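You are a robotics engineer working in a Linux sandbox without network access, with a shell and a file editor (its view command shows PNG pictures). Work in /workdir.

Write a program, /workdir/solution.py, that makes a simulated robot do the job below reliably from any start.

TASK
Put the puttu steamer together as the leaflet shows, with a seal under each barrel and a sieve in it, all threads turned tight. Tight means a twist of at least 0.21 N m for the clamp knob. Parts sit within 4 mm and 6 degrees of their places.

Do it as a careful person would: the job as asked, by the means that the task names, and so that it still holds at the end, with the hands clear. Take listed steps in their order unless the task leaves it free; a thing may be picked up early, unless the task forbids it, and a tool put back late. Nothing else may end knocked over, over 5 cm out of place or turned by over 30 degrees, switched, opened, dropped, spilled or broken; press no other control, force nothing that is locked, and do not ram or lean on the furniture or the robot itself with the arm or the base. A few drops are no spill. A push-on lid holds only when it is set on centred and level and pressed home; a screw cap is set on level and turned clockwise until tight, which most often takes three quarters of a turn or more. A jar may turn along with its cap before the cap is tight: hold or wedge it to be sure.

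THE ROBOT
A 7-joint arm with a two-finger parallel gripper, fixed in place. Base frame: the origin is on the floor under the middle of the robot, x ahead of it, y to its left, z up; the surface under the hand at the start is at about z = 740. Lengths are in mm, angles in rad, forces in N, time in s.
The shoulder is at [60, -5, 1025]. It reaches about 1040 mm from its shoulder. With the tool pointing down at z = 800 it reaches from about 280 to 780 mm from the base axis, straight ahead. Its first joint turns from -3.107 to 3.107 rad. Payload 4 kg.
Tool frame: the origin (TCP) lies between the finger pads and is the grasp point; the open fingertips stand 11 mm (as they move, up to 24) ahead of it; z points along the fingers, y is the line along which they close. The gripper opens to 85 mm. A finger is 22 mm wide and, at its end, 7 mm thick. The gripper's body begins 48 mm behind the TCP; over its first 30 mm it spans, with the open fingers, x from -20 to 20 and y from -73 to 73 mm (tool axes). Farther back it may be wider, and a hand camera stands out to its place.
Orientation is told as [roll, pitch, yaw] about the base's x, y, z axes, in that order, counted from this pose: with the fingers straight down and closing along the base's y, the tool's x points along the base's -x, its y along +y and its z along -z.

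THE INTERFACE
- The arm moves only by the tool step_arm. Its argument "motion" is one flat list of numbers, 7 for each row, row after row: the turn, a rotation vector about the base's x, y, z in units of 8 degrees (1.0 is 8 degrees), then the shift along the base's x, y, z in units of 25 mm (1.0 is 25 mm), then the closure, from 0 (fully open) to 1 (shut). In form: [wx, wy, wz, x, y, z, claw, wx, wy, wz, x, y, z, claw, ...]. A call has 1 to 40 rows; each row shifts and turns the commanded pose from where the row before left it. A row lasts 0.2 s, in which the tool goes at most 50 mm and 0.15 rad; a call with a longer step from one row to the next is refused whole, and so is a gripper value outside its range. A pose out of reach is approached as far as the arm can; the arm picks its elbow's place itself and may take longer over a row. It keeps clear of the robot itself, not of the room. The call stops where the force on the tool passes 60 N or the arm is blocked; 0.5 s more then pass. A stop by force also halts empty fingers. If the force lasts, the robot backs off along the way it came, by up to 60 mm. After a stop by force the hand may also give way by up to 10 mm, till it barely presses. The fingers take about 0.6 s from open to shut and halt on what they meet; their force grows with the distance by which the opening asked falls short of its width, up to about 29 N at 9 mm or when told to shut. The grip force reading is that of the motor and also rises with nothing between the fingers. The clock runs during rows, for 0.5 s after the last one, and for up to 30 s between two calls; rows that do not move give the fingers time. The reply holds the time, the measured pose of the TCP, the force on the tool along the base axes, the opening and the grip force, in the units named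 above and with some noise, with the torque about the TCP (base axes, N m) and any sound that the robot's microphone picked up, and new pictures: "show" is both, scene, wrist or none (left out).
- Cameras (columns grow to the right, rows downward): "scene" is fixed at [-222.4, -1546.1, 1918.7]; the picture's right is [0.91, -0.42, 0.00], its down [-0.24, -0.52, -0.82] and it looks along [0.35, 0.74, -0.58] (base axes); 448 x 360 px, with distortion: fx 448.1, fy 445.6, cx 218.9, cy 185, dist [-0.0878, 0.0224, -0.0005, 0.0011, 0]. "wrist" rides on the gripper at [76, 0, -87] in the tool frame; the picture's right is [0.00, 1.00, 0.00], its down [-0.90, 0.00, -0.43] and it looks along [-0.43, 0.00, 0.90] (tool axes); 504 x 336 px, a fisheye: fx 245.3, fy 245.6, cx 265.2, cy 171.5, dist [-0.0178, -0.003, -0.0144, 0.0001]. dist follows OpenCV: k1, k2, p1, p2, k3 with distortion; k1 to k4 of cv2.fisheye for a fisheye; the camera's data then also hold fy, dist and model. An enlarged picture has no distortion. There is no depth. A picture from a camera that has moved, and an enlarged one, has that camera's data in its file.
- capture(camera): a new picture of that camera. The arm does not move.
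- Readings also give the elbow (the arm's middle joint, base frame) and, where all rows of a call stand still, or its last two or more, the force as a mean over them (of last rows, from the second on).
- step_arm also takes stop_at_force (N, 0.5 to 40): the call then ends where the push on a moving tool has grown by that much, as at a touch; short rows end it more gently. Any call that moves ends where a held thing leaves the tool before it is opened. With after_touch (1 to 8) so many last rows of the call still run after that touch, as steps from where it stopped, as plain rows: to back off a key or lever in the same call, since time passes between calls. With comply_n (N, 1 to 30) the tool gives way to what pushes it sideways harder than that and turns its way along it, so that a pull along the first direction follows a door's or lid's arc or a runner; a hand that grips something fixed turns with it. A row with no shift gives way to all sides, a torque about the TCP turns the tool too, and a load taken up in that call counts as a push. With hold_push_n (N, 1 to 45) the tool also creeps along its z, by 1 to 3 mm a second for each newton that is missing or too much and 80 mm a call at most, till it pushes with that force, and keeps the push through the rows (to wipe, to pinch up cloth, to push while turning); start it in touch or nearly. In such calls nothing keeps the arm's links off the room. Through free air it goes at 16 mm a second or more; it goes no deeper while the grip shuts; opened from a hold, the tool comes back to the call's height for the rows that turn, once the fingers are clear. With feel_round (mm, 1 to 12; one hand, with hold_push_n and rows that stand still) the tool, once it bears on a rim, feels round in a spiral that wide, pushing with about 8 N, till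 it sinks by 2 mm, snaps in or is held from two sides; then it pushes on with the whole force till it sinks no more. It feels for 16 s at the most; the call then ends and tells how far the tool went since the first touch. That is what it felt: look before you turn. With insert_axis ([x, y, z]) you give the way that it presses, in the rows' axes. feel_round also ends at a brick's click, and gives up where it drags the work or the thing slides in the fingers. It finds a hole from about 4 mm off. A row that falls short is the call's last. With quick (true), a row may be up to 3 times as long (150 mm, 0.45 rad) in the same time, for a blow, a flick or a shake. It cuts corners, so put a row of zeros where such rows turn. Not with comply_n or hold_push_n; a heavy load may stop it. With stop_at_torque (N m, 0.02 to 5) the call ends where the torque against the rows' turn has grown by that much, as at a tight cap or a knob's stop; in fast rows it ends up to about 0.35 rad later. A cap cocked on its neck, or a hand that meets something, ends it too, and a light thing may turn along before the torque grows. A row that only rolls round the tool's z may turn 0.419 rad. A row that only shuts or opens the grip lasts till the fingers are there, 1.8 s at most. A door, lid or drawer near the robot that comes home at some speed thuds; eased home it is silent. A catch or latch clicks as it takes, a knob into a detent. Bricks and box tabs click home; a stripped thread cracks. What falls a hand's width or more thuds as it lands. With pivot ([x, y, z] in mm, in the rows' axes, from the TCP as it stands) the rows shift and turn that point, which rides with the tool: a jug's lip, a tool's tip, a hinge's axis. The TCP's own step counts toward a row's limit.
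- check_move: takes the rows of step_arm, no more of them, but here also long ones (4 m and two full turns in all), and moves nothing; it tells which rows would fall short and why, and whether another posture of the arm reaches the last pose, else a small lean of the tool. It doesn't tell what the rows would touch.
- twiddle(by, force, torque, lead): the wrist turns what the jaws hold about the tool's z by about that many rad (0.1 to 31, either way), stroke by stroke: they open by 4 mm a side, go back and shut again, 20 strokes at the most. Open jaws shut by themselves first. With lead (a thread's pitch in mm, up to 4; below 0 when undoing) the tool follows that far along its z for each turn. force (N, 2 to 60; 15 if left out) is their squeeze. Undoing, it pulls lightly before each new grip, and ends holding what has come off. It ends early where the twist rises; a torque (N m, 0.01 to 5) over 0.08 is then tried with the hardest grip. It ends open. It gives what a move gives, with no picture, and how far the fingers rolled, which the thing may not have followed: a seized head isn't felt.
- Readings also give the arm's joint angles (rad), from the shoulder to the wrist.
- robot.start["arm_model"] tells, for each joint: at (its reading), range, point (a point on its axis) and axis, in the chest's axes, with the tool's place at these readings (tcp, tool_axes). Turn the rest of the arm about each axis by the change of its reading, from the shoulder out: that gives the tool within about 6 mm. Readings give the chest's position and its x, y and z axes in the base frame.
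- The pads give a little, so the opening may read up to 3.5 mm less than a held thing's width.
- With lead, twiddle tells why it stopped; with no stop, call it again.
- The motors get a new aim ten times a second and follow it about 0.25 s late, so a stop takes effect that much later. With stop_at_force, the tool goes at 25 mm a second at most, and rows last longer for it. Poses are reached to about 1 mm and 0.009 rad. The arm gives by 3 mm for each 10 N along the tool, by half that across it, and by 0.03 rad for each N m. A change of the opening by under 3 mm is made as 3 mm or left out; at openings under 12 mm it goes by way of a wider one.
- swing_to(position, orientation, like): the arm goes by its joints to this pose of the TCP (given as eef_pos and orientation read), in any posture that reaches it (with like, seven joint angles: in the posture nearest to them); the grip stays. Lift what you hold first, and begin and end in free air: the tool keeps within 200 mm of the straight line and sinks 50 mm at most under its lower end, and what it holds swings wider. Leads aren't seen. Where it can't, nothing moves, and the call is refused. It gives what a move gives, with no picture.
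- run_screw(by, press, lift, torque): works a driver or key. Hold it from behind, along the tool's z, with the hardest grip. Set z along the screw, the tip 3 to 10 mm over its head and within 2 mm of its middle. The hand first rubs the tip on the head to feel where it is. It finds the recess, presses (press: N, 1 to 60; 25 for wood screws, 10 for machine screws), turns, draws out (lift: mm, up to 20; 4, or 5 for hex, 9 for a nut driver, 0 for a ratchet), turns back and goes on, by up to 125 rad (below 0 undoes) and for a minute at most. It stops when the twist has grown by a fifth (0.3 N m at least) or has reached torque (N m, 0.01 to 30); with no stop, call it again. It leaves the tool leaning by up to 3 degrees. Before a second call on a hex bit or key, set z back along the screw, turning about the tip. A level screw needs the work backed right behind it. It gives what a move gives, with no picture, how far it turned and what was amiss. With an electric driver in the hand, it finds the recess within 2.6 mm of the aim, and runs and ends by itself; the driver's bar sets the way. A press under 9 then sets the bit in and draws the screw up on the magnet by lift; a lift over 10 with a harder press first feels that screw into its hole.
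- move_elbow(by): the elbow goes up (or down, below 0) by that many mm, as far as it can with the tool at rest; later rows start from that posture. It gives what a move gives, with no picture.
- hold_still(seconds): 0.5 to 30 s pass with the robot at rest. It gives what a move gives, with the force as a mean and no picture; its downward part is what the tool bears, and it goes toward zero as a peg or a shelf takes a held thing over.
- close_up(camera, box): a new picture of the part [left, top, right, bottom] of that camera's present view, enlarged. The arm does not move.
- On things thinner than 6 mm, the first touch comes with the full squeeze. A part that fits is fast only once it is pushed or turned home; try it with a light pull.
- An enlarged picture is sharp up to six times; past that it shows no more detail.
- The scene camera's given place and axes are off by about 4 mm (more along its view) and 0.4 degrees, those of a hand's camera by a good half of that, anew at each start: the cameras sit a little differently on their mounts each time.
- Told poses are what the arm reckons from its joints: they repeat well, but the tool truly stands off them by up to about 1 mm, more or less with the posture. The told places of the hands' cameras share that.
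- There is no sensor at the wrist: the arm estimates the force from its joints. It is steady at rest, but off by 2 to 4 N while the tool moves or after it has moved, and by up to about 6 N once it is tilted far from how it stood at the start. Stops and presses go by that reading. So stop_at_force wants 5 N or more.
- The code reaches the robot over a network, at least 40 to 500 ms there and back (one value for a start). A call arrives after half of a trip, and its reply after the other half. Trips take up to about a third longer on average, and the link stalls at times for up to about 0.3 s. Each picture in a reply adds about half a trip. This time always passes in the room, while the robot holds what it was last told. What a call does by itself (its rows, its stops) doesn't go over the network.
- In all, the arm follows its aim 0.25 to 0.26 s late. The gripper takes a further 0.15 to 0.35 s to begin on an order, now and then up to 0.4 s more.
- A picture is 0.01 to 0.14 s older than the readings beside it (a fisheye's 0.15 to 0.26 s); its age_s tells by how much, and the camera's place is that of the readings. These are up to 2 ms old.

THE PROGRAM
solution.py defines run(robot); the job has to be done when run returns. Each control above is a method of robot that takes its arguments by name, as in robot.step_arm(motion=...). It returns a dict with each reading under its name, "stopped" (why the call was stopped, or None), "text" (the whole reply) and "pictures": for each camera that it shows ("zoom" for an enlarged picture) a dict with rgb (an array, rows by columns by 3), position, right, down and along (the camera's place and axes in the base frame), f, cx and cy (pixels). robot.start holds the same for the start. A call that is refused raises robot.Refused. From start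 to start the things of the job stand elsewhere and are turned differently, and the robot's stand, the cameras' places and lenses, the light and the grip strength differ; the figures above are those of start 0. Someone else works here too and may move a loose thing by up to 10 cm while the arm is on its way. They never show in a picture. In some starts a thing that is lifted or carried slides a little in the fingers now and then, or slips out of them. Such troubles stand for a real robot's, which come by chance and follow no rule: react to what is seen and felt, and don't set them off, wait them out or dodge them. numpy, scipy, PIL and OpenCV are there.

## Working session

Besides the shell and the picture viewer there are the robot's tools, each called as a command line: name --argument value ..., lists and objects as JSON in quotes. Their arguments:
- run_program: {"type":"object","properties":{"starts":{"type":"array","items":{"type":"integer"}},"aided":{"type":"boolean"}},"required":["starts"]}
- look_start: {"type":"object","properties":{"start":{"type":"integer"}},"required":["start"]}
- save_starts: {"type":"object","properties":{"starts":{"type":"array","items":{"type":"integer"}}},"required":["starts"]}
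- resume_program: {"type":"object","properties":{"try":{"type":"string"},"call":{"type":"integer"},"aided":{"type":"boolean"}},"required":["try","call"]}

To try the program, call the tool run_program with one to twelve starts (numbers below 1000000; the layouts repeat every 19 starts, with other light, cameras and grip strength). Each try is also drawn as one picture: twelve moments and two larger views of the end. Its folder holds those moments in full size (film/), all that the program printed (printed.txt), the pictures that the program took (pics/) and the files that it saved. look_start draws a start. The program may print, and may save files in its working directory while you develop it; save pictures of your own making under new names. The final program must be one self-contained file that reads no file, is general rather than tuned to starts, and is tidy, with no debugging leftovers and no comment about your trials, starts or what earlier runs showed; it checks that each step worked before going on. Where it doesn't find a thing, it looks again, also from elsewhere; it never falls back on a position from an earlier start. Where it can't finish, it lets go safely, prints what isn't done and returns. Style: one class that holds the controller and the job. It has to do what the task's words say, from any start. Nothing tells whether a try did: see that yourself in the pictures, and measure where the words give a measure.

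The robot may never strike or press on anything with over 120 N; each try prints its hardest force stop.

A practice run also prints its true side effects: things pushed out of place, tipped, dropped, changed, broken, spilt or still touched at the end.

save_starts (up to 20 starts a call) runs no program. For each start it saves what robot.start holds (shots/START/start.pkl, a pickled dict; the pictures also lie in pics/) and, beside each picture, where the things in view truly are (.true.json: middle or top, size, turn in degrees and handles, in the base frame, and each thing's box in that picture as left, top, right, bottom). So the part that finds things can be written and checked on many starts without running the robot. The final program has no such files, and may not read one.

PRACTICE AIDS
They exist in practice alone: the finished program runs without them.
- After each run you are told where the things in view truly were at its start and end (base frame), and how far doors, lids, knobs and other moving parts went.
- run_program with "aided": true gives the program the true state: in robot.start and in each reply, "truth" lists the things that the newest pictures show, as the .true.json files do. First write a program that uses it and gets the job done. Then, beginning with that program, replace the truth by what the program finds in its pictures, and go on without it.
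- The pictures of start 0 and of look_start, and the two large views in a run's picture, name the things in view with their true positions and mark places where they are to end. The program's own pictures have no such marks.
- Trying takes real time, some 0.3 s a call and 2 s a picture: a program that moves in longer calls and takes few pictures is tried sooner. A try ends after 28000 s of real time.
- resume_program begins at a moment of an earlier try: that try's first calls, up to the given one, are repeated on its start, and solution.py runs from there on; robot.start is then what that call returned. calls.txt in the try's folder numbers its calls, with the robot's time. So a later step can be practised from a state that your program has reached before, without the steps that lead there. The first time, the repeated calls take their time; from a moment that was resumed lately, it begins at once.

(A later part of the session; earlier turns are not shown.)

```bash
cd /workdir; sed -n 720,1050p src/main.py
```

```text
        axis, hinge = axes[order[0]], np.cross(self.up(1), axes[order[0]])
        tilt = hinge * np.arccos(axis[2]) / max(np.linalg.norm(hinge), 1e-9)
        return np.array([*middles[order[0]] - axis * part.height / 2, *tilt[:2], 0]), scores[order[0]]

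    def examine(self, kind, place, reach):
        """Looks at a place from several sides for a part in any pose; returns that pose, if it is there.
        What shows far from the middle of a wide search gets a look of its own."""
        part, views = PARTS[kind], []
        for swivel, lean in ((np.pi, 0), (np.pi + 2.1, 0), (np.pi - 1, -0.3), (np.pi - 2.1, 0)):
            view = self.view_pose(place + self.up(15), 220 + part.radius, swivel, lean, CRUISE)
            if view is not None:
                self.travel(*view, OPEN)
                picture = self.snap()
                views.append((picture, self.shades(picture)))
        if len(views) < 2:
            return None
        pose, score = self.match_stray(views, kind, place, reach + max(part.radius, part.height / 2))
        middle = pose[:3] + self.axes(pose)[:, 2] * part.height / 2
        if reach > 50 and score > part.match / 2 and self.apart(middle, place) > 45:
            return self.examine(kind, middle - self.up(15), 25)
        return pose if score > part.match * max(0.7, 1 - 0.15 * self.fruitless) else None

    def search(self, kind, unsure):
        """Looks from nearby for the missing parts of a kind: where the survey has them, where it shows something
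        unknown, and on the steamer. A stray is one that does not stand free and upright on the table."""
        places = [(thing.pose[:3], 25, thing) for thing in unsure]
        places += [(place, 25, None) for place in self.suspects() if all(self.apart(place, thing.pose) > 40 for thing in unsure)]
        for place, reach, thing in places + [(self.steamer[:3] + self.up(LIP_TOP), 125, None)]:
            pose = self.examine(kind, place, reach) if kind in self.missing() else None
            if pose is None:
                continue
            room = self.apart(pose, self.steamer) - PARTS[kind].radius - STUD_CIRCLE
            if np.hypot(*pose[3:5]) > 0.12 or pose[2] > TABLE + 5 or room < 20:
                self.loose.append(Record(kind=kind, pose=pose, stray=True))
            elif thing:
                self.loose.append(Record(kind=kind, pose=np.append(pose[:2], thing.pose[2:]), stray=False))
            else:
                self.loose.append(Record(kind=kind, pose=np.array([*pose[:2], TABLE, 0, 0, 0]), stray=kind == 'deck'))

    def take_stock(self):
        """Surveys the table anew after a trouble. If the part in work is somewhere else, it may have tipped over."""
        before = [thing for thing in self.loose if not thing.stray]
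        self.survey()

        def among(thing, others):
            return any(other.kind == thing.kind and self.apart(other.pose, thing.pose) < 15 for other in others)

        kind = next((kind for kind in ORDER if self.fitted[kind] < PARTS[kind].count), None)
        unsure = [thing for thing in self.loose if thing.kind == kind and not among(thing, before)]
        self.forget(*unsure)
        for thing in before:
            if thing.kind in self.missing() and not among(thing, self.loose):
                self.loose.append(thing)
        if kind in self.missing():
            self.search(kind, unsure)
            self.fruitless += kind in self.missing()
        for thing in unsure:
            if kind in self.missing() and not among(thing, self.loose):
                self.loose.append(thing)

    def forget(self, *things):
        self.loose = [other for other in self.loose if not any(other is thing for thing in things)]

    # ---------------------------------------------------------------- measuring from nearby

    def circle(self, radius, height, side=ALL, middle=(0, 0, 0)):
        """Rows of point, outward normal and side along a level circle."""
        count = int(np.clip(4 * radius, 24, 120))
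        normals = self.heading(np.arange(count) * 2 * np.pi / count)
        return np.column_stack([radius * normals + middle + self.up(height), normals, np.full(count, side)])

    def outline(self, kind):
        if kind == 'stud':
            return self.circle(2.9, STUD_TOP)
        if kind == 'nozzle':
            return self.circle(5.45, NOZZLE_TOP)
        rows = [self.circle(*edge) for edge in PARTS[kind].edges]
        if kind == 'deck':
            for index, nozzle in enumerate(NOZZLE_CIRCLE * self.heading(THIRDS + np.pi / 3)):
                top = [(5.45, 30), (22.5, 147.2), (27.7, 150.7)][sum(index < self.fitted[on] for on in ('barrel', 'lid'))]
                rows += 2 * [self.circle(*top, ALL, nozzle)]
        if kind == 'boiler':
            rows += [[*self.turn([0, 0, angle]) @ [along, 10 * side, 76], *self.heading(angle + side * np.pi / 2), ALL]
                     for angle in THIRDS for side in (-1, 1) for along in np.linspace(106, 122, 12)]
        return np.vstack(rows)

    def fit(self, picture, outline, pose, spans, slack):
        """Fits an outline to the picture's edges: a search within spans of the pose, then least squares with the
        pose's likely errors (slack). Returns the pose and the share of the outline that lies on an edge."""
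        pose, spans, slack = (np.array(values, float) for values in (pose, spans, slack))
        origin, axes = self.camera(picture)[0], self.axes(pose)
        facing = np.sum((outline[:, 3:6] @ axes.T) * (origin - pose[:3] - outline[:, :3] @ axes.T), 1)
        outline = outline[outline[:, 6] * facing >= 0]

        def pixels(at):
            return self.project(picture, outline[:, :3] @ self.axes(at).T + at[:3])

        def across(at):
            tangents = np.cross([0, 0, 1], outline[:, 3:6])
            along = self.project(picture, (outline[:, :3] + 0.1 * tangents) @ self.axes(at).T + at[:3]) - pixels(at)
            return along[:, ::-1] * [1, -1] / np.linalg.norm(along, axis=1, keepdims=True)

        rgb = picture['rgb'].astype(np.float32)
        seen = np.all((pixels(pose) > 4) & (pixels(pose) < np.array(rgb.shape[1::-1]) - 5), 1)
        if seen.sum() < 12:
            return pose, 0.0
        outline = outline[seen]
        scale = picture['f'] / np.median((outline[:, :3] @ axes.T + pose[:3] - origin) @ self.camera(picture)[1][:, 2])

        def step_heights(places, normals, width):
            """How much the colour changes across an edge at these pixels, as a share of the brightness."""
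            smooth = cv2.GaussianBlur(rgb, (0, 0), 0.7 * width)
            ahead, behind = (self.sample(smooth, places + sign * width * normals) for sign in (1, -1))
            change = np.linalg.norm(ahead - behind, axis=-1) * (ahead.any(-1) & behind.any(-1))
            return change, change / (np.linalg.norm(ahead + behind, axis=-1) / 2 + 25)

        best, lever = pose.copy(), np.linalg.norm(outline[:, :2], axis=1).max()
        units = np.array([1, 1, 1, lever, lever, lever])
        reach = spans * units
        while reach.max() > 0.6:
            pitch = reach.max() / {1: 30, 2: 12, 3: 6, 4: 3}[np.count_nonzero(reach)]
            steps = [np.arange(-np.ceil(span / pitch), np.ceil(span / pitch) + 1) * pitch for span in reach]
            tries = np.array(list(itertools.product(*steps))) / units
            turned = {tuple(angles): outline[:, :3] @ self.axes(best + [0, 0, 0, *angles]).T
                      for angles in np.unique(tries[:, 3:], axis=0)}
            places = self.project(picture, np.array([turned[tuple(t[3:])] + best[:3] + t[:3] for t in tries]))
            contrast = step_heights(places, across(best), max(1.0, 0.6 * pitch * scale))[1]
            best += tries[np.argmax(np.mean(contrast / (contrast + 0.15), 1))]
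            reach = (spans > 0) * 1.5 * pitch * (pitch > 0.45)

        free, share = slack > 0, 0.0
        for window in (1.5, 0.9, 0.7):
            normals, offsets = across(best), np.linspace(-1, 1, 41) * max(window * scale, 2.0)
            places = pixels(best)[:, None] + offsets[:, None] * normals[:, None]
            change, contrast = step_heights(places, normals[:, None], max(0.9, 0.25 * scale))
            peak, rows = change.argmax(1), np.arange(len(outline))
            found = (contrast[rows, peak] > 0.06) & (peak > 0) & (peak < 40)
            edges, grain = places[rows, peak], max(0.2 * scale, 0.35)

            def misfit(values):
                at = best.copy()
                at[free] = values
                return np.sum((pixels(at) - edges) * normals, 1)[found] / grain

            def residuals(values):
                errors = misfit(values)
                return np.append(np.sign(errors) * np.sqrt(np.log1p(errors**2)), 2 * (values - pose[free]) / slack[free])

            best[free] = least_squares(residuals, best[free], x_scale=slack[free]).x
            share = np.sum(abs(misfit(best[free])) < 1.7) / len(outline)
        return best, share

    def measure(self, kind, pose, spans, slack):
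        """Takes a close picture of a thing that is about at this pose and fits its outline."""
        outline = self.outline(kind)
        points = outline[:, :3] @ self.axes(pose).T + pose[:3]
        margins = (np.array(spans[:3]) + 3) * np.vstack([np.eye(3), -np.eye(3)])
        picture = self.zoom((points[:, None] + margins).reshape(-1, 3))
        return (*self.fit(picture, outline, pose, spans, slack), picture)

    def calibrate(self):
        """Finds how the camera sits on its mount from views of the deck's three holes."""
        deck = self.choose('deck')
        holes = NOZZLE_CIRCLE * self.heading(THIRDS + np.pi / 3) + self.up(30)
        sights = []
        for distance, swivel, lean in ((250, np.pi, 0.44), (180, 2.1, 0), (180, 0.9, 0), (330, 2.4, 0),
                                       (200, np.pi, -0.3), (180, 4.1, 0), (180, 5.3, 0)):
            view = self.view_pose(deck.pose[:3] + self.up(30), distance, swivel, lean)
            if view is None:
                continue
            self.travel(*view)
            pose, share, picture = self.measure('deck', deck.pose, [12, 12, 8, 0, 0, 0.06], [20, 20, 10, 0.02, 0.02, 1])
            if share > 0.55:
                sights.append((picture, self.project(picture, holes @ self.axes(pose).T + pose[:3])))
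        if len(sights) < 4:
            raise RuntimeError('too few views show the deck')

        def residuals(values):
            self.mount = values[:6]
            points = holes @ self.turn([0, 0, values[8]]).T + [*values[6:8], TABLE + values[9]]
            errors = [(self.project(picture, points) - seen).ravel() / picture['f'] * 1000 for picture, seen in sights]
            return np.concatenate([*errors, values[:6] / [3, 3, 3, 5, 5, 5], values[9:] / 0.7])

        result = least_squares(residuals, [0, 0, 0, 0, 0, 0, *deck.pose[[0, 1, 5]], 0], loss='soft_l1', f_scale=2)
        if np.sqrt(np.mean(residuals(result.x) ** 2)) > 4:
            self.mount = np.zeros(6)
            raise RuntimeError('the views of the deck disagree')

    def measure_boiler(self):
        """Finds the boiler's middle and the direction of its studs from right above."""
        self.look_at(self.steamer[:3] + self.up(LIP_TOP), 290)
        pose, share, _ = self.measure('boiler', self.steamer, [8, 8, 0, 0, 0, 0.05], [10, 10, 0, 0, 0, 1])
        if share < 0.3:
            raise RuntimeError('the boiler is not where it was')
        self.steamer[[0, 1, 5]] = pose[[0, 1, 5]]

    def locate_deck(self):
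        """Finds the steamer anew by its deck, and says whether that worked."""
        deck = self.steamer + [0, 0, PARTS['deck'].seat, 0, 0, 0]
        self.look_at(deck[:3], 290)
        for spans in ([24, 24, 0, 0, 0, 0.2], [8, 8, 0, 0, 0, 0.05], [0, 0, 0, 0, 0, 1.05]):
            pose, share, _ = self.measure('deck', deck, spans, [30, 30, 3, 0.02, 0.02, 1])
            if share > 0.4 and abs(pose[2] - deck[2]) < 6:
                self.steamer[[0, 1, 5]] = pose[[0, 1, 5]]
                return True
        return False

    # ---------------------------------------------------------------- taking and setting down

    def choose(self, kind):
        """The next part to take: a stray on the steamer first, one on the table when its neighbours are gone."""
        def rank(thing):
            in_the_way = self.apart(thing.pose, self.steamer) < STUD_CIRCLE + PARTS[kind].radius
            return thing.stray * (-1 if in_the_way else 1), self.radius(thing.pose)

        things = [thing for thing in self.loose if thing.kind == kind]
        if not things:
            raise RuntimeError(f'no {kind} is to be seen')
        return min(things, key=rank)

    def grasp_position(self, kind, foot, rotation, side=0):
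        """Where the TCP is when the pads' ends hold a part that has its foot there."""
        part, slope = PARTS[kind], np.arccos(min(1.0, -rotation[2, 2]))
        pinch = foot + side * part.wall * rotation[:, 1] * [1, 1, 0]
        pinch[2] += part.hold + 8 * np.cos(slope) + 11 * np.sin(slope)
        return pinch - (self.fingertip(part.width) - 8) * rotation[:, 2]

    def plan_grasp(self, thing):
        """The tool's axes, and the side for a ring, that keep the hand most upright and clear of the neighbours."""
        part, foot, obstacles = PARTS[thing.kind], thing.pose[:3], self.obstacles(but=thing)
        swivels = np.arange(0.8, 5.5, 0.13)
        if thing.kind == 'deck':
            swivels = (thing.pose[5] + np.pi - self.azimuth(foot) + np.add.outer(THIRDS, [-0.2, 0, 0.2]).ravel()) % (2 * np.pi)
        best = (np.inf, None, None)
        for lean in (0, 0.1, -0.1, 0.2, -0.2, 0.3, -0.3, 0.4, -0.4, 0.5, 0.6, 0.7, 0.8, 0.9, 1.0):
            awkward = 40 * abs(lean) + (100 if thing.kind in ('knob', 'seal') else 5) * (lean != 0)
            for swivel, side in itertools.product(swivels if awkward < best[0] else [], (-1, 1) if part.wall else (0,)):
                # A small ring would swing round between leaning pads, so the hand tilts sideways for it.
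                tilt = (0, -side * abs(lean)) if thing.kind == 'seal' else (lean, 0)
                rotation = self.orient(self.azimuth(foot) + swivel, *tilt)
                position = self.grasp_position(thing.kind, foot, rotation, side)
                if self.reachable(position, rotation) and self.reachable(position + self.up(CRUISE - foot[2]), rotation):
                    cost = awkward + 2 * abs(swivel - np.pi) + self.crowding(position, rotation, part.opening, obstacles)
                    best = min(best, (cost, rotation, side), key=lambda plan: plan[0])
        if best[1] is None:
            raise RuntimeError(f'the {thing.kind} is out of reach')
        return best[1:]

    def grip(self, thing, position, rotation, width, slack):
        """Lowers the open fingers round a part, shuts them and lifts it off."""
        opening = self.opening
        self.forget(thing)
        if self.move(position, step=5, stop_at_force=9) and np.linalg.norm(self.position - position) > 12 * thing.stray:
            raise RuntimeError(f'the fingers met something on their way to the {thing.kind}')
        if abs(self.set_fingers(0) - width) > min(slack, width - 3):
            self.set_fingers(opening)
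            raise RuntimeError(f'the fingers missed the {thing.kind}')
        azimuth, _, _, swivel, lean, _ = self.to_polar(self.position, self.rotation)
        held = self.orient(azimuth + swivel, lean, self.to_polar(position, rotation)[5])
        foot = self.rotation.T @ (thing.pose[:3] - self.position)
        foot[1] = rotation[:, 1] @ (thing.pose[:3] - position)
        self.pointing = np.zeros(3)
        self.load = Record(kind=thing.kind, foot=foot, axes=held.T @ self.axes(thing.pose), width=self.reply['grip_width'])
        self.move(self.aim[0] + self.up(12), step=6)

    def pick(self, thing):
        """Takes a part that stands on the table."""
        kind, part = thing.kind, PARTS[thing.kind]
        rotation, side = self.plan_grasp(thing)
        clearance = self.up(part.height - part.hold + 38)
        self.travel(self.grasp_position(kind, thing.pose[:3], rotation, side) + clearance, rotation, part.opening)
        turns = kind == 'deck'
        pose, share, _ = self.measure(kind, thing.pose, [10, 10, 0, 0, 0, 0.06 * turns], [10, 10, 0, 0, 0, turns])
        if share < 0.4:
            self.forget(thing)
            raise RuntimeError(f'the {kind} is not where it was')
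        thing.pose = pose
        position = self.grasp_position(kind, pose[:3], rotation, side)
        self.move(position + self.up(part.height - part.hold + 12), rotation)
        self.grip(thing, position, rotation, part.width, 4)

    def load_pose(self):
        """Where the held part is taken to be."""
        return self.pose_of(self.position + self.rotation @ self.load.foot, self.rotation @ self.load.axes)

    def measure_load(self):
        """Sees how the part sits in the fingers: it may have slid down, and a ring may have swung or sagged."""
        kind = self.load.kind
        spans, slack = {'gasket': ([14, 14, 6, 0, 0, 0], [8, 8, 5, 0.05, 0.05, 0]),
                        'seal': ([3, 3, 6, 0, 0, 0], [1.5, 1.5, 5, 0.1, 0.1, 0]),
                        'deck': ([0, 0, 6, 0, 0, 0.06], [1, 1, 5, 0, 0, 0.1])}.get(kind, ([2, 2, 6, 0, 0, 0], [0.7, 0.7, 5, 0, 0, 0]))
        pose, share, _ = self.measure(kind, self.load_pose() - [0, 0, 3, 0, 0, 0], spans, slack)
        if share > 0.35:
            self.load.foot = self.rotation.T @ (pose[:3] - self.position)
            self.load.axes = self.rotation.T @ self.axes(pose)

    def upright_tilt(self):
        """The tool's lean and side at which its load is upright."""
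        return self.to_polar(self.position, self.load.axes.T)[4:]

    def plan_placing(self, seat):
        """The tool's axes that keep the hand clear of the steamer's other parts when the load is at its seat."""
        kind, part = self.load.kind, PARTS[self.load.kind]
        swivels = np.arange(0.8, 5.5, 0.13)
        if kind == 'deck':
            offset = self.load_pose()[5] - self.azimuth(self.position) - self.to_polar(self.position, self.rotation)[3]
            swivels = (seat[5] - offset - self.azimuth(seat) + THIRDS) % (2 * np.pi)
        obstacles, plans = self.obstacles(), []
        for swivel in swivels:
            rotation = self.orient(self.azimuth(seat) + swivel, *self.upright_tilt())
            position = np.append(seat[:2], TABLE + part.touch) - rotation @ self.load.foot
            if self.reachable(position, rotation) and self.reachable(self.lifted(position, rotation), rotation):
                cost = 4 * abs(swivel - np.pi) + self.crowding(position, rotation, part.width + 12, obstacles)
                plans.append((cost, rotation))
        if not plans:
            raise RuntimeError(f'the place of the {kind} is out of reach')
        return min(plans, key=lambda plan: plan[0])[1]

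    def sight_seat(self, seat, rotation):
        """Carries the load to where the camera sees past it onto what it goes on, and measures that."""
        part = PARTS[self.load.kind]
        mark, top, size = {'gasket': ('boiler', LIP_TOP, 0), 'deck': (None, STUD_TOP, 0), 'knob': ('stud', STUD_TOP, 8),
                           'weight': ('deck', NOZZLE_TOP, 8), 'seal': ('nozzle', NOZZLE_TOP, 11),
                           'barrel': ('nozzle', NOZZLE_TOP, 11)}.get(self.load.kind, ('barrel', BARREL_TOP, 26))
        over = position = self.lifted(np.append(seat[:2], TABLE + top + 25) - rotation @ self.load.foot, rotation)
        forward, camera = np.cross(rotation[:, 1], [0, 0, -1.0]), rotation @ (CAMERA_PLACE - self.load.foot)
        for _ in range(2 if size else 0):
            depth = (position + rotation @ CAMERA_PLACE)[2] - TABLE - top
            hidden = max(camera @ forward + (radius + 2 - camera @ forward) * depth / (camera[2] - height)
                         for radius, *heights in part.body for height in heights)
            position = self.lifted(over - max(hidden + size, 0) * forward + self.up(position[2] - over[2]), rotation)
```

```bash
cd /workdir; sed -n 1050,1400p src/main.py; cat tools/mk.sh; cat src/dev.py
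```

```text
            position = self.lifted(over - max(hidden + size, 0) * forward + self.up(position[2] - over[2]), rotation)
        self.travel(position, rotation)
        if mark is None:
            return seat
        expected = seat.copy()
        expected[2] = TABLE + (PARTS[mark].seat if mark in ORDER else 0)
        turns = mark in ('boiler', 'deck')
        span = 3.5 if mark == 'stud' else 6
        pose, share, _ = self.measure(mark, expected, [span, span, 0, 0, 0, 0.03 * turns], [3, 3, 0, 0, 0, 0.1 * turns])
        if share < 0.2:
            raise RuntimeError(f'the {mark} is not where it was')
        return np.array([*pose[:2], seat[2], 0, 0, pose[5]])

    def foot_height(self):
        return self.load_pose()[2] - TABLE

    def work_in(self, seat):
        """Lets a load that has caught on a rim find its way in, by a light push or else by feeling round."""
        kind = self.load.kind
        for feeling in ({}, {'feel_round': 3}):
            if self.foot_height() > PARTS[kind].touch + 3:
                self.follow([self.here()] * 8, hold_push_n=7, insert_axis=[0, 0, -1], **feeling)
        pose, share, _ = self.measure(kind, self.load_pose(), [10, 10, 0, 0, 0, 0], [5, 5, 0, 0, 0, 0])
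        seat[:2] = (pose if share > 0.4 else self.load_pose())[:2]

    def insert(self, seat):
        """Lowers the load into its place by feel; returns that place as measured."""
        kind, part = self.load.kind, PARTS[self.load.kind]
        rotation = self.plan_placing(seat)
        for _ in range(3):
            seat = self.sight_seat(seat, rotation)
            self.measure_load()
            held = self.pose_of(seat[:3], rotation @ self.load.axes)
            twist = self.within_third(seat[5] - held[5]) if kind == 'deck' else 0
            rotation = self.turn([0, 0, twist]) @ self.turn([*-held[3:5], 0]) @ rotation
            level = np.append(seat[:2], TABLE) - rotation @ self.load.foot
            self.move(np.append(level[:2], self.aim[0][2]), rotation)
            self.move(level + self.up(part.entry + 7), rotation, step=20)
            self.offered = True
            if kind == 'sieve':
                if not self.lower(level[2] + part.entry - 8, 6):
                    self.lower(level[2] + part.touch, 6, step=5)
                    return seat
            else:
                self.lower(level[2] + part.touch - 4, 7)
                if kind in ('knob', 'weight', 'barrel', 'lid') and self.foot_height() > part.touch + 3:
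                    self.work_in(seat)
                if self.foot_height() < part.touch + 3:
                    return seat
        raise RuntimeError(f'the {kind} does not go into its place')

    def sunk(self, points, position, rotation, gap):
        """The position, above or under this one, at which the lowest of these points is so high over the table."""
        return np.append(position[:2], TABLE + gap - (points @ rotation[2]).min())

    def clear_of_table(self, position, rotation, opening):
        points = self.hand_points(opening)
        return np.all(points @ rotation[2] + position[2] > TABLE + np.where(points[:, 2] < -30, 12, 1))

    def plan_setting_down(self, opening):
        """A free spot, and the tool's pose there, at which the load will stand. If the hand cannot lean so far, it
        is to lie with its top end away from the arm, so that the next grasp can stand it up."""
        load, part, obstacles = self.load, PARTS[self.load.kind], self.obstacles()
        body, bulk = self.skin(load.kind) @ load.axes.T + load.foot, self.bulk(load.width, load)
        (ideal, side), tipping = self.upright_tilt(), np.arctan(2 * part.radius / part.height) - 0.2
        side, leans = side * (abs(side) < 0.5), np.clip([ideal, *np.arange(-0.5, 1.65, 0.1)], -0.5, 1.6)
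        tilts = np.arccos(np.clip([self.orient(0, lean, side)[2] @ load.axes[:, 2] for lean in leans], -1, 1))
        ranks = np.where(tilts < tipping, tilts, 2 + abs(tilts - np.pi / 2)) + 0.1 * abs(leans)
        spots = self.grid()[::10, ::10][self.inside[::10, ::10] > 60 + part.radius]
        for _, lean, stands in sorted(zip(ranks, leans, tilts < tipping)):
            plans = []
            # A steep lean across the arm's plane would swing the elbow out low.
            for spot, swivel in itertools.product(spots, np.pi + 0.75 * np.arange(-3, 4) if lean < 0.5 else [np.pi]):
                rotation = self.orient(self.azimuth(spot) + swivel, lean, side)
                position = self.sunk(bulk, spot - rotation @ body.mean(0), rotation, 0)
                if not self.clear_of_table(position + self.up(1.5), rotation, opening):
                    break
                if 330 < self.radius(spot) < (800 if stands else 600) and self.roomy(position, rotation, 30):
                    room = self.gaps(bulk @ rotation.T + position, obstacles).min()
                    outward = (rotation @ load.axes[:, 2]) @ self.heading(self.azimuth(spot)) * (not stands)
                    detour = self.apart(spot, self.position) + 4 * max(self.radius(position) - (600 if stands else 470), 0)
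                    if room > 22:
                        cost = detour / 5 + 10 * abs(swivel - np.pi) - min(room, 70) - 100 * outward
                        plans.append((cost, spot, position, rotation))
            if plans:
                return min(plans, key=lambda plan: plan[0])[1:]
        raise RuntimeError(f'no spot is free for the {load.kind}')

    def set_down(self):
        """Puts the load on the table."""
        kind, opening = self.load.kind, min(self.load.width + 14, OPEN)
        spot, position, rotation = self.plan_setting_down(opening)
        polar = self.to_polar(position, rotation)
        if polar[4] > 0.5:
            nearer = self.from_polar(np.minimum(polar, [np.inf, 540, np.inf, np.inf, 0.4, np.inf]))
            self.travel(self.lifted(*nearer), nearer[1])
        self.travel(position + self.up(30), rotation)
        self.lower(position[2] - 2, 6)
        self.pointing = rotation @ self.load.axes[:, 2] * [1, 1, 0]
        self.release(opening)
        self.move(self.aim[0] - 25 * rotation[:, 2], step=12)
        self.loose.append(Record(kind=kind, pose=np.append(spot, [0, 0, 0]), stray=True))
        self.offered = False

    def plan_rescue(self, thing):
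        """A grasp of a stray part from which the hand can turn it upright, or at least take it to the table."""
        part, axes, obstacles = PARTS[thing.kind], self.axes(thing.pose), self.obstacles(but=thing)
        tilt, toward = np.hypot(*thing.pose[3:5]), np.arctan2(axes[1, 2], axes[0, 2])
        girths = part.girths if tilt > 0.7 or part.wall else [(part.hold + 8, part.width)]
        angles = np.arange(0, 2 * np.pi, np.pi if 0.2 < tilt < 2.9 and not part.wall else np.pi / 12)
        grasps = [(15 * rank, *girth, angle) for rank, girth in enumerate(girths) for angle in angles]
        if thing.kind in ('knob', 'weight') and abs(tilt - np.pi / 2) < 0.15:
            grasps += [(0, part.height / 2, part.height, angle) for angle in (-np.pi / 2, np.pi / 2)]
        plans = []
        for (cost, height, width, angle), lean, side in itertools.product(
                grasps, np.arange(-0.5, 1.15, 0.1), (-1, 1) if part.wall else (0,)):
            rotation = self.orient(toward + angle, lean)
            outward = rotation[:, 1] - axes[:, 2] * (rotation[:, 1] @ axes[:, 2])
            pinch = thing.pose[:3] + height * axes[:, 2] + side * part.wall * outward / (np.linalg.norm(outward) + 1e-9)
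            position = pinch - (self.fingertip(width) - 7) * rotation[:, 2]
            position[2] = max(position[2], self.sunk(self.hand_points(width), position, rotation, 1.5)[2])
            swivel = self.to_polar(position, rotation)[3]
            if abs(swivel - np.pi) < 2.7 and self.clear_of_table(position, rotation, width) \
                    and self.roomy(position, rotation, 60):
                upright = self.to_polar(position, axes.T @ rotation)[4:]
                cost += 60 * abs(lean) - pinch[2] if part.wall else 20 * abs(lean) + 60 * np.linalg.norm(upright - [0.3, 0])
                cost += 200 * sum(np.linalg.norm(position - place) < 15 and np.linalg.norm(rotation - tried) < 0.35
                                  for place, tried in self.rescues)
                for opening, risk in ((width + 16, 0), (width + 8, 30)):
                    crowding = self.crowding(position, rotation, opening, obstacles)
                    plans.append((cost + risk + crowding + 3 * abs(swivel - np.pi), position, rotation, width, opening))
        if not plans:
            raise RuntimeError(f'the stray {thing.kind} is out of reach')
        return min(plans, key=lambda plan: plan[0])[1:]

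    def rescue(self, thing):
        """Takes a part that has tipped over or fallen on the steamer, and stands it on the table."""
        position, rotation, width, opening = self.plan_rescue(thing)
        self.rescues.append((position, rotation))
        back = position - 60 * rotation[:, 2]
        self.travel(self.lifted(back, rotation, TABLE), rotation, opening)
        if self.move(back, step=5, stop_at_force=9):
            raise RuntimeError(f'the hand met something on its way to the {thing.kind}')
        self.grip(thing, position, rotation, width, 9)
        self.move(back + self.up(12), step=5, stop_at_force=12)
        self.set_down()

    def press_seal(self, seat):
        """Pushes a seal down its nozzle with a fingertip on either side; says whether they meet it at its seat."""
        position = seat[:3] + self.up(PARTS['seal'].height + self.fingertip(48))
        self.travel(position + self.up(36), self.orient(self.azimuth(seat) + self.here()[3]), 48)
        self.lower(position[2] - 4, 14, step=3)
        print('SEAL', self.position[2] - position[2], file=_log)
        return abs(self.position[2] - position[2]) < 2.5

    def sits(self, kind, seat):
        """Whether the camera sees a part at its seat; a knob has to be down its thread."""
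        depth, play = {'gasket': (2, 2.5), 'knob': (8, 3)}.get(kind, (0, 5))
        pose, share, _ = self.measure(kind, seat, [4, 4, depth, 0, 0, 0], [3, 3, depth, 0, 0, 0])
        return share > 0.3 and np.linalg.norm(pose[:2] - seat[:2]) < play and abs(pose[2] - seat[2]) < 4

    def confirm(self, kind, seat):
        """Checks by touch or by sight, from two sides if need be, that a part is at its seat."""
        if kind == 'seal':
            return self.press_seal(seat)
        if kind == 'deck':
            return self.locate_deck()
        for lean in (0.35, 0) if kind == 'gasket' else (0, 0.35):
            self.look_at(seat[:3] + self.up(PARTS[kind].height), 150 + 1.5 * PARTS[kind].radius, lean)
            if self.sits(kind, seat):
                return True
        return False

    # ---------------------------------------------------------------- the knobs

    def screw(self, angle, step, **guard):
        """Turns the hand clockwise, following the thread; returns how far it turned."""
        start = self.here()
        self.follow(self.subdivide([start, start - [0, 0, PITCH * angle / (2 * np.pi), angle, 0, 0]], 30, step), **guard)
        return start[3] - self.here()[3]

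    def wind_back(self, knob):
        """Lets the knob go, turns back as far as the wrist can and stands upright round the knob."""
        self.release(PARTS['knob'].width + 12)
        self.move(self.grasp_position('knob', knob[:3], DOWN), self.orient(self.azimuth(knob) + self.here()[3]))
        start = self.here()
        goal = np.array([*start[:3], SWIVELS[1], *start[4:]])
        self.follow(self.subdivide([start, goal], 30, 0.4) + [goal])

    def grip_knob(self):
        if abs(self.set_fingers(0) - PARTS['knob'].width) > 4:
            raise RuntimeError('the knob is not on its stud')

    def run_down(self, knob):
        """Turns a knob that has just been set on its stud down to about a millimetre over the deck."""
        knob[2], goal = TABLE + THREAD_START, TABLE + PARTS['knob'].seat + 1.2
        while knob[2] > goal + 0.1:
            self.wind_back(knob)
            self.grip_knob()
            stroke = min((knob[2] - goal) / PITCH * 2 * np.pi, SWIVELS[1] - SWIVELS[0])
            knob[2] -= PITCH * self.screw(stroke, 0.24) / (2 * np.pi)
        self.release(PARTS['knob'].opening)

    def nudge_round(self):
        """Turns the hand a small step clockwise; returns the torque against it."""
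        self.screw(0.1, 0.1)
        return self.reply['torque'][2]

    def turn_tight(self, index):
        """Turns a knob step by step till it has resisted for a while; returns the highest twist that it took."""
        if not self.locate_deck():
            raise RuntimeError('the steamer is not where it was')
        knob = self.seat('knob', index) + [0, 0, 1, 0, 0, 0]
        rotation = self.orient(self.azimuth(knob) + SWIVELS[1])
        self.travel(self.grasp_position('knob', knob[:3], rotation) + self.up(50), rotation, PARTS['knob'].width + 12)
        knob, share, _ = self.measure('knob', knob, [5, 5, 0, 0, 0, 0], [5, 5, 0, 0, 0, 0])
        if share < 0.3:
            raise RuntimeError('a knob is not on its stud')
        position = self.grasp_position('knob', knob[:3], rotation)
        self.move(position + self.up(26), rotation)
        if self.lower(position[2], 9, step=5):
            raise RuntimeError('the fingers met something on their way to a knob')
        drag = np.mean([self.nudge_round() for _ in range(8)])
        self.grip_knob()
        excess, twists = 0.0, []
        while excess < 0.35 and len(twists) < 500:
            if self.here()[3] < SWIVELS[0]:
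                self.wind_back(knob)
                self.grip_knob()
            twists.append(self.nudge_round() - drag)
            excess = max(0.0, excess + twists[-1] * abs(twists[-1]) - 0.02)
        self.set_fingers(PARTS['knob'].width + 12)
        print('TWISTS', len(twists), round(drag, 2), np.array(twists[-12:]), file=_log)
        return max(twists[-8:])

    def tighten(self):
        """Tightens the knobs in turn, and once more, since each one shifts the load on the others."""
        for _ in range(2):
            twists = [self.attempt(self.turn_tight, index) for index in range(3)]
        if min(twists) < TWIST_ASKED:
            raise RuntimeError('a knob does not get tight')
        self.tight = True
        self.locate_deck()

    # ---------------------------------------------------------------- the job

    def seat(self, kind, index):
        """Where a part belongs."""
        seat = self.steamer + [0, 0, PARTS[kind].seat, 0, 0, 0]
        if kind == 'knob':
            seat[:3] += STUD_CIRCLE * self.heading(seat[5] + THIRDS[index])
        elif PARTS[kind].count == 3:
            seat[:3] += NOZZLE_CIRCLE * self.heading(seat[5] + np.pi / 3 + THIRDS[index])
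        return seat

    def put_on(self, kind):
        """Takes the next part of a kind and leaves it at its seat; returns that seat as measured."""
        thing = self.choose(kind)
        self.offered = False
        if thing.stray:
            self.rescue(thing)
            raise RuntimeError(f'the {kind} had to be set upright')
        if kind in ('gasket', 'deck'):
            self.measure_boiler()
        self.pick(thing)
        seat = self.insert(self.seat(kind, self.fitted[kind]))
        if kind == 'knob':
            self.run_down(seat)
        else:
            if kind in ('barrel', 'lid'):
                self.lower(self.aim[0][2] - 8, 10, step=1)
            self.release(PARTS[kind].width + 8)
        return seat

    def install(self, kind):
        """Fits and checks one part. If the last try left it at its seat and it is nowhere else, it stays there."""
        seat = self.seat(kind, self.fitted[kind])
        self.forget(*[thing for thing in self.loose if thing.kind == kind and np.hypot(*thing.pose[3:5]) < 0.15
                      and np.all(abs(thing.pose[:3] - seat[:3]) < [5, 5, 10 if kind == 'knob' else 5])])
        if self.offered and kind in self.missing():
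            if not self.confirm(kind, seat):
                print(f'the {kind} went to its place and is nowhere else, but its seat could not be confirmed')
        elif not self.confirm(kind, self.put_on(kind)):
            raise RuntimeError(f'the {kind} does not sit right')
        self.fitted[kind] += 1
        self.offered, self.fruitless, self.rescues = False, 0, []

    def free_hand(self):
        """Sets down what the hand holds, loosens the fingers and draws them clear."""
        if self.load and self.holding():
            self.set_down()
        self.release(min(self.reply['grip_width'] + 8, OPEN))
        self.withdraw()

    def attempt(self, action, *arguments):
        """Does a step; after a trouble it frees the hand, finds everything anew and tries again."""
        for again in range(ROUNDS):
            try:
                if again:
                    self.free_hand()
                    if action != self.survey:
                        self.take_stock()
                    if self.fitted['deck']:
                        self.locate_deck()
                return action(*arguments)
            except RuntimeError as trouble:
                print(trouble)
        raise RuntimeError(f'no way on after {ROUNDS} tries')

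    def assemble(self):
        self.attempt(self.survey)
        self.attempt(self.calibrate)
        self.detect(self.pictures)
        for kind in ORDER:
            while self.fitted[kind] < PARTS[kind].count:
                self.attempt(self.install, kind)
            if kind == 'knob' and not self.tight:
                self.tighten()

    def run(self):
        for step in (self.assemble, self.free_hand, lambda: self.overview(self.facing, 330)):
            try:
                step()
            except RuntimeError as trouble:
                print(trouble)
        undone = [f'{part.count - self.fitted[kind]} x {kind}' for kind, part in PARTS.items()
                  if self.fitted.get(kind, part.count) < part.count] + ([] if self.tight else ['tightening the knobs'])
        print(f'not done: {", ".join(undone)}' if undone else 'the steamer is put together')


def run(robot):
    SteamerJob(robot).run()
cd /workdir; cat src/main.py src/dev.py > solution.py
[ -n "$1" ] && sed -i "s|^_RESUME = None|_RESUME = '/workdir/$1'|" solution.py
python3 -m pyflakes solution.py 2>/dev/null; python3 -c "import ast;ast.parse(open('solution.py').read())"; date


# ======================= development harness =======================
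import pickle as _pk, sys as _sys, os as _os, traceback as _tb, time as _time
np.set_printoptions(precision=2, suppress=True, linewidth=220)
_log = open('log.txt', 'w', buffering=1)
_os.makedirs('fits', exist_ok=True)
_N = {'nozzle seal':'seal','boiler gasket':'gasket','barrel sieve':'sieve','clamp knob':'knob','puttu barrel':'barrel','nozzle deck':'deck','vent weight':'weight','barrel lid':'lid'}
class _Spy:
    def __init__(s, r): s._r = r; s.start = r.start; s.Refused = r.Refused; s.n = 0; s.truth = None; s.clock = 0
    def __getattr__(s, name):
        f = getattr(s._r, name)
        def g(**kw):
            s.n += 1
            r = f(**kw)
            if r.get('truth') is not None:
                s.truth = r['truth']; seen = s.__dict__.setdefault('seen', [])
                for t in s.truth:
                    c = np.array(t['centre'])
                    if not any(n == t['name'] and np.linalg.norm(c - o) < 8 for n, o in seen):
                        seen.append((t['name'], c))
                        if s.n > 20 and c[2] < 815 and not (s.job.load and _N.get(t['name']) == s.job.load.kind and np.linalg.norm(c - s.job.position) < 140): print('NEWPLACE', f'#{s.n}', t['name'], c, t['tilt'], file=_log)
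            s.clock = r.get('clock', s.clock)
            if name == 'step_arm':
                ex = [l[:110] for l in r['text'].split('\n') if not l.startswith(('clock','eef','orien','ft_','torque','grip_','joint','elbow','chest')) and l.strip()]
                g_ = {k: v for k, v in kw.items() if k != 'motion'}
                print(f"  #{s.n} t{s.clock} rows{len(kw['motion'])//7} {g_ or ''} p{r['eef_pos']} F{r['ft_force']} T{r['torque'][2]} w{r['grip_width']} j7 {r['joint angles'][6]} e{np.round(r['elbow']).astype(int).tolist()} {ex or ''}", file=_log)
                j = s.__dict__.get('job')
                if j and j.load and s.truth and j.load.kind != 'deck':
                    j.read(r); lp = j.load_pose(); mid = lp[:3] + j.axes(lp)[:, 2] * PARTS[j.load.kind].height / 2
                    c = [t for t in s.truth if _N.get(t['name']) == j.load.kind]
                    if c:
                        t = min(c, key=lambda t: np.linalg.norm(t['centre'] - mid)); d = j.rotation.T @ (t['centre'] - mid)
                        if 2.5 < np.linalg.norm(d) < 45 or (np.linalg.norm(d) < 45 and t['tilt'] > 2): print('HELD', f'#{s.n}', j.load.kind, d, 'tilt', t['tilt'], file=_log)
            if name == 'swing_to': print(f"ELBOW #{s.n} t{s.clock} {r['elbow']} {r['eef_pos']} {r['joint angles']} {r['stopped']}", file=_log)
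            return r
        return g
_print = print
def print(*a, **k):
    _print(*a, **k)
    if 'file' not in k: _print('PRINT', *a, file=_log)
def _wrap(cls):
    cnt = [0]
    om = cls.measure
    def measure(s, kind, pose, spans, slack):
        t0 = _time.process_time()
        out = om(s, kind, pose, spans, slack); res, share, pic = out
        who = _sys._getframe(1).f_code.co_name; cnt[0] += 1
        tr = ''
        if s.robot.truth and kind in ORDER:
            c = [np.array(t['centre']) for t in s.robot.truth if _N.get(t['name']) == kind]
            if c:
                c = min(c, key=lambda c: np.hypot(*(c[:2] - res[:2]))) - [0, 0, PARTS[kind].height / 2]
                if kind == 'deck': c = c - 13.6 * s.heading(res[5] + THIRDS)[np.argmin(np.linalg.norm(c - 13.6 * s.heading(res[5] + THIRDS) - res[:3], axis=1))]
                if np.hypot(*(c[:2] - res[:2])) < 30: tr = f'err {res[:3] - c}'
        name = f'{cnt[0]:03d}_{who}_{kind}'
        print(f"FIT {name} #{s.robot.n} share {share:.2f} at {res[:3]} d {res[:3] - pose[:3]} {(res[3:] - pose[3:]) * 57.3} {tr}", file=_log)
        o = s.outline(kind); im = pic['rgb'][:, :, ::-1].copy(); org = s.camera(pic)[0]; ax = s.axes(res)
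        o = o[o[:, 6] * np.sum((o[:, 3:6] @ ax.T) * (org - res[:3] - o[:, :3] @ ax.T), 1) >= 0]
        for q in s.project(pic, o[:, :3] @ ax.T + res[:3]):
            if np.all(abs(q) < 2000): cv2.circle(im, tuple(np.round(q).astype(int).tolist()), 1, (0, 255, 255), -1)
        cv2.putText(im, f'{name} {share:.2f}', (4, 22), 0, .7, (0, 255, 0), 2)
        cv2.imwrite(f'fits/{name}.jpg', im)
        _pk.dump(dict(pic=pic, kind=kind, pose=np.array(pose), spans=spans, slack=slack, mount=s.mount.copy(), res=res, share=share, who=who, truth=s.robot.truth, hand=(s.position, s.rotation), width=s.reply['grip_width']), open(f'fits/{name}.pkl', 'wb'))
        return out
    cls.measure = measure
    def after(name, say):
        o = getattr(cls, name)
        def f(s, *a, **k):
            r = o(s, *a, **k); print(name.upper(), f'#{s.robot.n} t{s.robot.clock}', say(s, r, a), file=_log); return r
        setattr(cls, name, f)
    after('detect', lambda s, r, a: (_pk.dump(a[0], open(f'survey{s.robot.n}.pkl', 'wb')), r, s.steamer, s.missing(), [(t.kind[:3], *t.pose[:2].round().astype(int).tolist()) for t in s.loose])[1:])
    after('calibrate', lambda s, r, a: s.mount)
    after('plan_grasp', lambda s, r, a: (a[0].kind, round(s.radius(a[0].pose)), s.to_polar(a[0].pose[:3], r[0])[3:5], r[1]))
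    after('plan_placing', lambda s, r, a: s.to_polar(a[0][:3], r)[3:5])
    after('insert', lambda s, r, a: (s.load.kind, round(s.foot_height(), 1), s.load_pose()[:2] - r[:2]))
    def ms(s, r, a):
        ax = s.axes(r[0]); mid = r[0][:3] + ax[:, 2] * PARTS[a[1]].height / 2
        tr = [(t['centre'], t['tilt']) for t in s.robot.truth or [] if _N.get(t['name']) == a[1] and np.linalg.norm(t['centre'] - mid) < 150]
        _pk.dump(dict(views=[(0, 0, v[0], s.robot.truth or [], 0, 0) for v in a[0]], state={k: v for k, v in s.__dict__.items() if k != 'robot' and not callable(v)}, target=a[2], reach=a[3], keep=1), open(f'stray_{s.robot.n}_{a[1]}.pkl', 'wb'))
        return a[1], len(a[0]), f'score {r[1]:.2f}', mid, round(np.degrees(np.hypot(*r[0][3:5]))), tr
    after('match_stray', ms)
    after('suspects', lambda s, r, a: r)
    after('plan_rescue', lambda s, r, a: (a[0].kind, s.to_polar(r[0], r[1]), r[2:]))
    after('set_down', lambda s, r, a: s.here())
    def dump(s, r, a):
        d = {k: v for k, v in s.__dict__.items() if k != 'robot' and not callable(v)}; _pk.dump(d, open(f'state{s.robot.n}.pkl', 'wb')); return a
    after('install', dump); after('tighten', dump)
_wrap(SteamerJob)
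_RESUME = None
def _state(robot):
    import glob
    best = None
    for f in glob.glob(_RESUME):
        d = _pk.load(open(f, 'rb'))
        e = np.abs(np.array(d['reply']['joint angles']) - robot.start['joint angles']).sum() + np.abs(d['position'] - robot.start['eef_pos']).sum()
        if best is None or e < best[0]: best = (e, f, d)
    print('resume', best[:2], file=_log)
    return best[2]
def run(robot):
    spy = _Spy(robot)
    if _RESUME:
        j = SteamerJob.__new__(SteamerJob); j.__dict__.update(_state(robot)); j.robot = spy
        j.__dict__.setdefault('offered', False); j.__dict__.setdefault('fruitless', 0); j.__dict__.setdefault('rescues', []); j.__dict__.setdefault('pointing', np.zeros(3)); j.tight = getattr(j, 'tight', False)
        for t in j.loose: t.__dict__.setdefault('stray', False)
        t0 = j.survey; first = [1]
        j.survey = lambda: None if first and first.pop() else t0()
        j.calibrate = lambda: None; d0 = j.detect; j.pictures = None
        j.detect = lambda p: None if p is None else d0(p)
    else:
        j = SteamerJob(spy)
    spy.job = j
    try:
        j.run()
    except Exception:
        print(_tb.format_exc(), file=_log); print(_tb.format_exc()[-300:])
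    t = robot.capture(camera='wrist').get('truth') or []
    print('END', [(x['name'].split()[-1], x['centre'], x['tilt']) for x in t], file=_log)
```

```bash
cd /workdir; ls runs | tail -20; ls runs/039_start19* | head -50; ls runs/039_start19*/fits | grep sits; cat tools/t_false.py; cat tools/mont.py; df -h /workdir | tail -1
```

```text
038_start23
038_start24
038_start25
038_start26
038_start27
038_start28
038_start29
038_start30
039_start19
039_start20
039_start21
039_start22
039_start25
039_start26
039_start27
039_start28
039_start31
039_start32
040_start22
041_start26
calls.txt
film
film.png
fits
log.txt
pics
printed.txt
solution.py
state119.pkl
state175.pkl
state227.pkl
state49.pkl
state513.pkl
state530.pkl
state547.pkl
state564.pkl
state581.pkl
state599.pkl
state617.pkl
state635.pkl
state654.pkl
state67.pkl
state673.pkl
state692.pkl
state710.pkl
state788.pkl
state807.pkl
stray_764_lid.pkl
survey16.pkl
survey30.pkl
survey734.pkl
survey756.pkl
012_sits_gasket.jpg
012_sits_gasket.pkl
020_sits_knob.jpg
020_sits_knob.pkl
024_sits_knob.jpg
024_sits_knob.pkl
028_sits_knob.jpg
028_sits_knob.pkl
045_sits_weight.jpg
045_sits_weight.pkl
058_sits_barrel.jpg
058_sits_barrel.pkl
062_sits_barrel.jpg
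062_sits_barrel.pkl
066_sits_barrel.jpg
066_sits_barrel.pkl
070_sits_sieve.jpg
070_sits_sieve.pkl
074_sits_sieve.jpg
074_sits_sieve.pkl
078_sits_sieve.jpg
078_sits_sieve.pkl
082_sits_lid.jpg
082_sits_lid.pkl
090_sits_lid.jpg
090_sits_lid.pkl
094_sits_lid.jpg
094_sits_lid.pkl
import sys,glob,pickle,numpy as np
sys.path[:0]=['/workdir/src','/workdir/tools']
from main import *
np.set_printoptions(precision=2,suppress=True,linewidth=200)
rng=np.random.default_rng(0)
for pat in sys.argv[2:]:
    T=[];F=[]
    for f in sorted(glob.glob(sys.argv[1]+'/fits/*'+pat+'.pkl')):
        try: d=pickle.load(open(f,'rb'))
        except Exception: continue
        T.append(d['share'])
        if len(F)<60:
            j=SteamerJob.__new__(SteamerJob); j.mount=d['mount']; j.fitted=dict.fromkeys(ORDER,0)
            a=rng.uniform(0,6.3); p=d['pose'].copy(); p[:3]+=rng.uniform(18,60)*j.heading(a)
            F.append(j.fit(d['pic'],j.outline(d['kind']),p,d['spans'],d['slack'])[1])
    print(pat,len(T),'true',np.sort(T)[:10],'false',np.sort(F)[-6:])
import sys, cv2, numpy as np
def mont(files,out,cols=2,scale=1.0):
    ims=[cv2.imread(f) if isinstance(f,str) else f for f in files]
    ims=[cv2.resize(i,None,fx=scale,fy=scale,interpolation=cv2.INTER_CUBIC) for i in ims]
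    h=max(i.shape[0] for i in ims); w=max(i.shape[1] for i in ims)
    rows=(len(ims)+cols-1)//cols
    M=np.zeros((rows*h,cols*w,3),np.uint8)
    for k,i in enumerate(ims):
        M[(k//cols)*h:(k//cols)*h+i.shape[0],(k%cols)*w:(k%cols)*w+i.shape[1]]=i
    cv2.imwrite(out,M)
if __name__=='__main__':
    mont(sys.argv[4:],sys.argv[1],int(sys.argv[2]),float(sys.argv[3]))
/dev/vda        252G   23G   59G  29% /
```

```bash
cd /workdir; python3 tools/mont.py v/m.png 6 0.5 runs/039_start{19,20,21,22,25,26}*/fits/*sits_sieve.jpg
```

```text
(no output)
```

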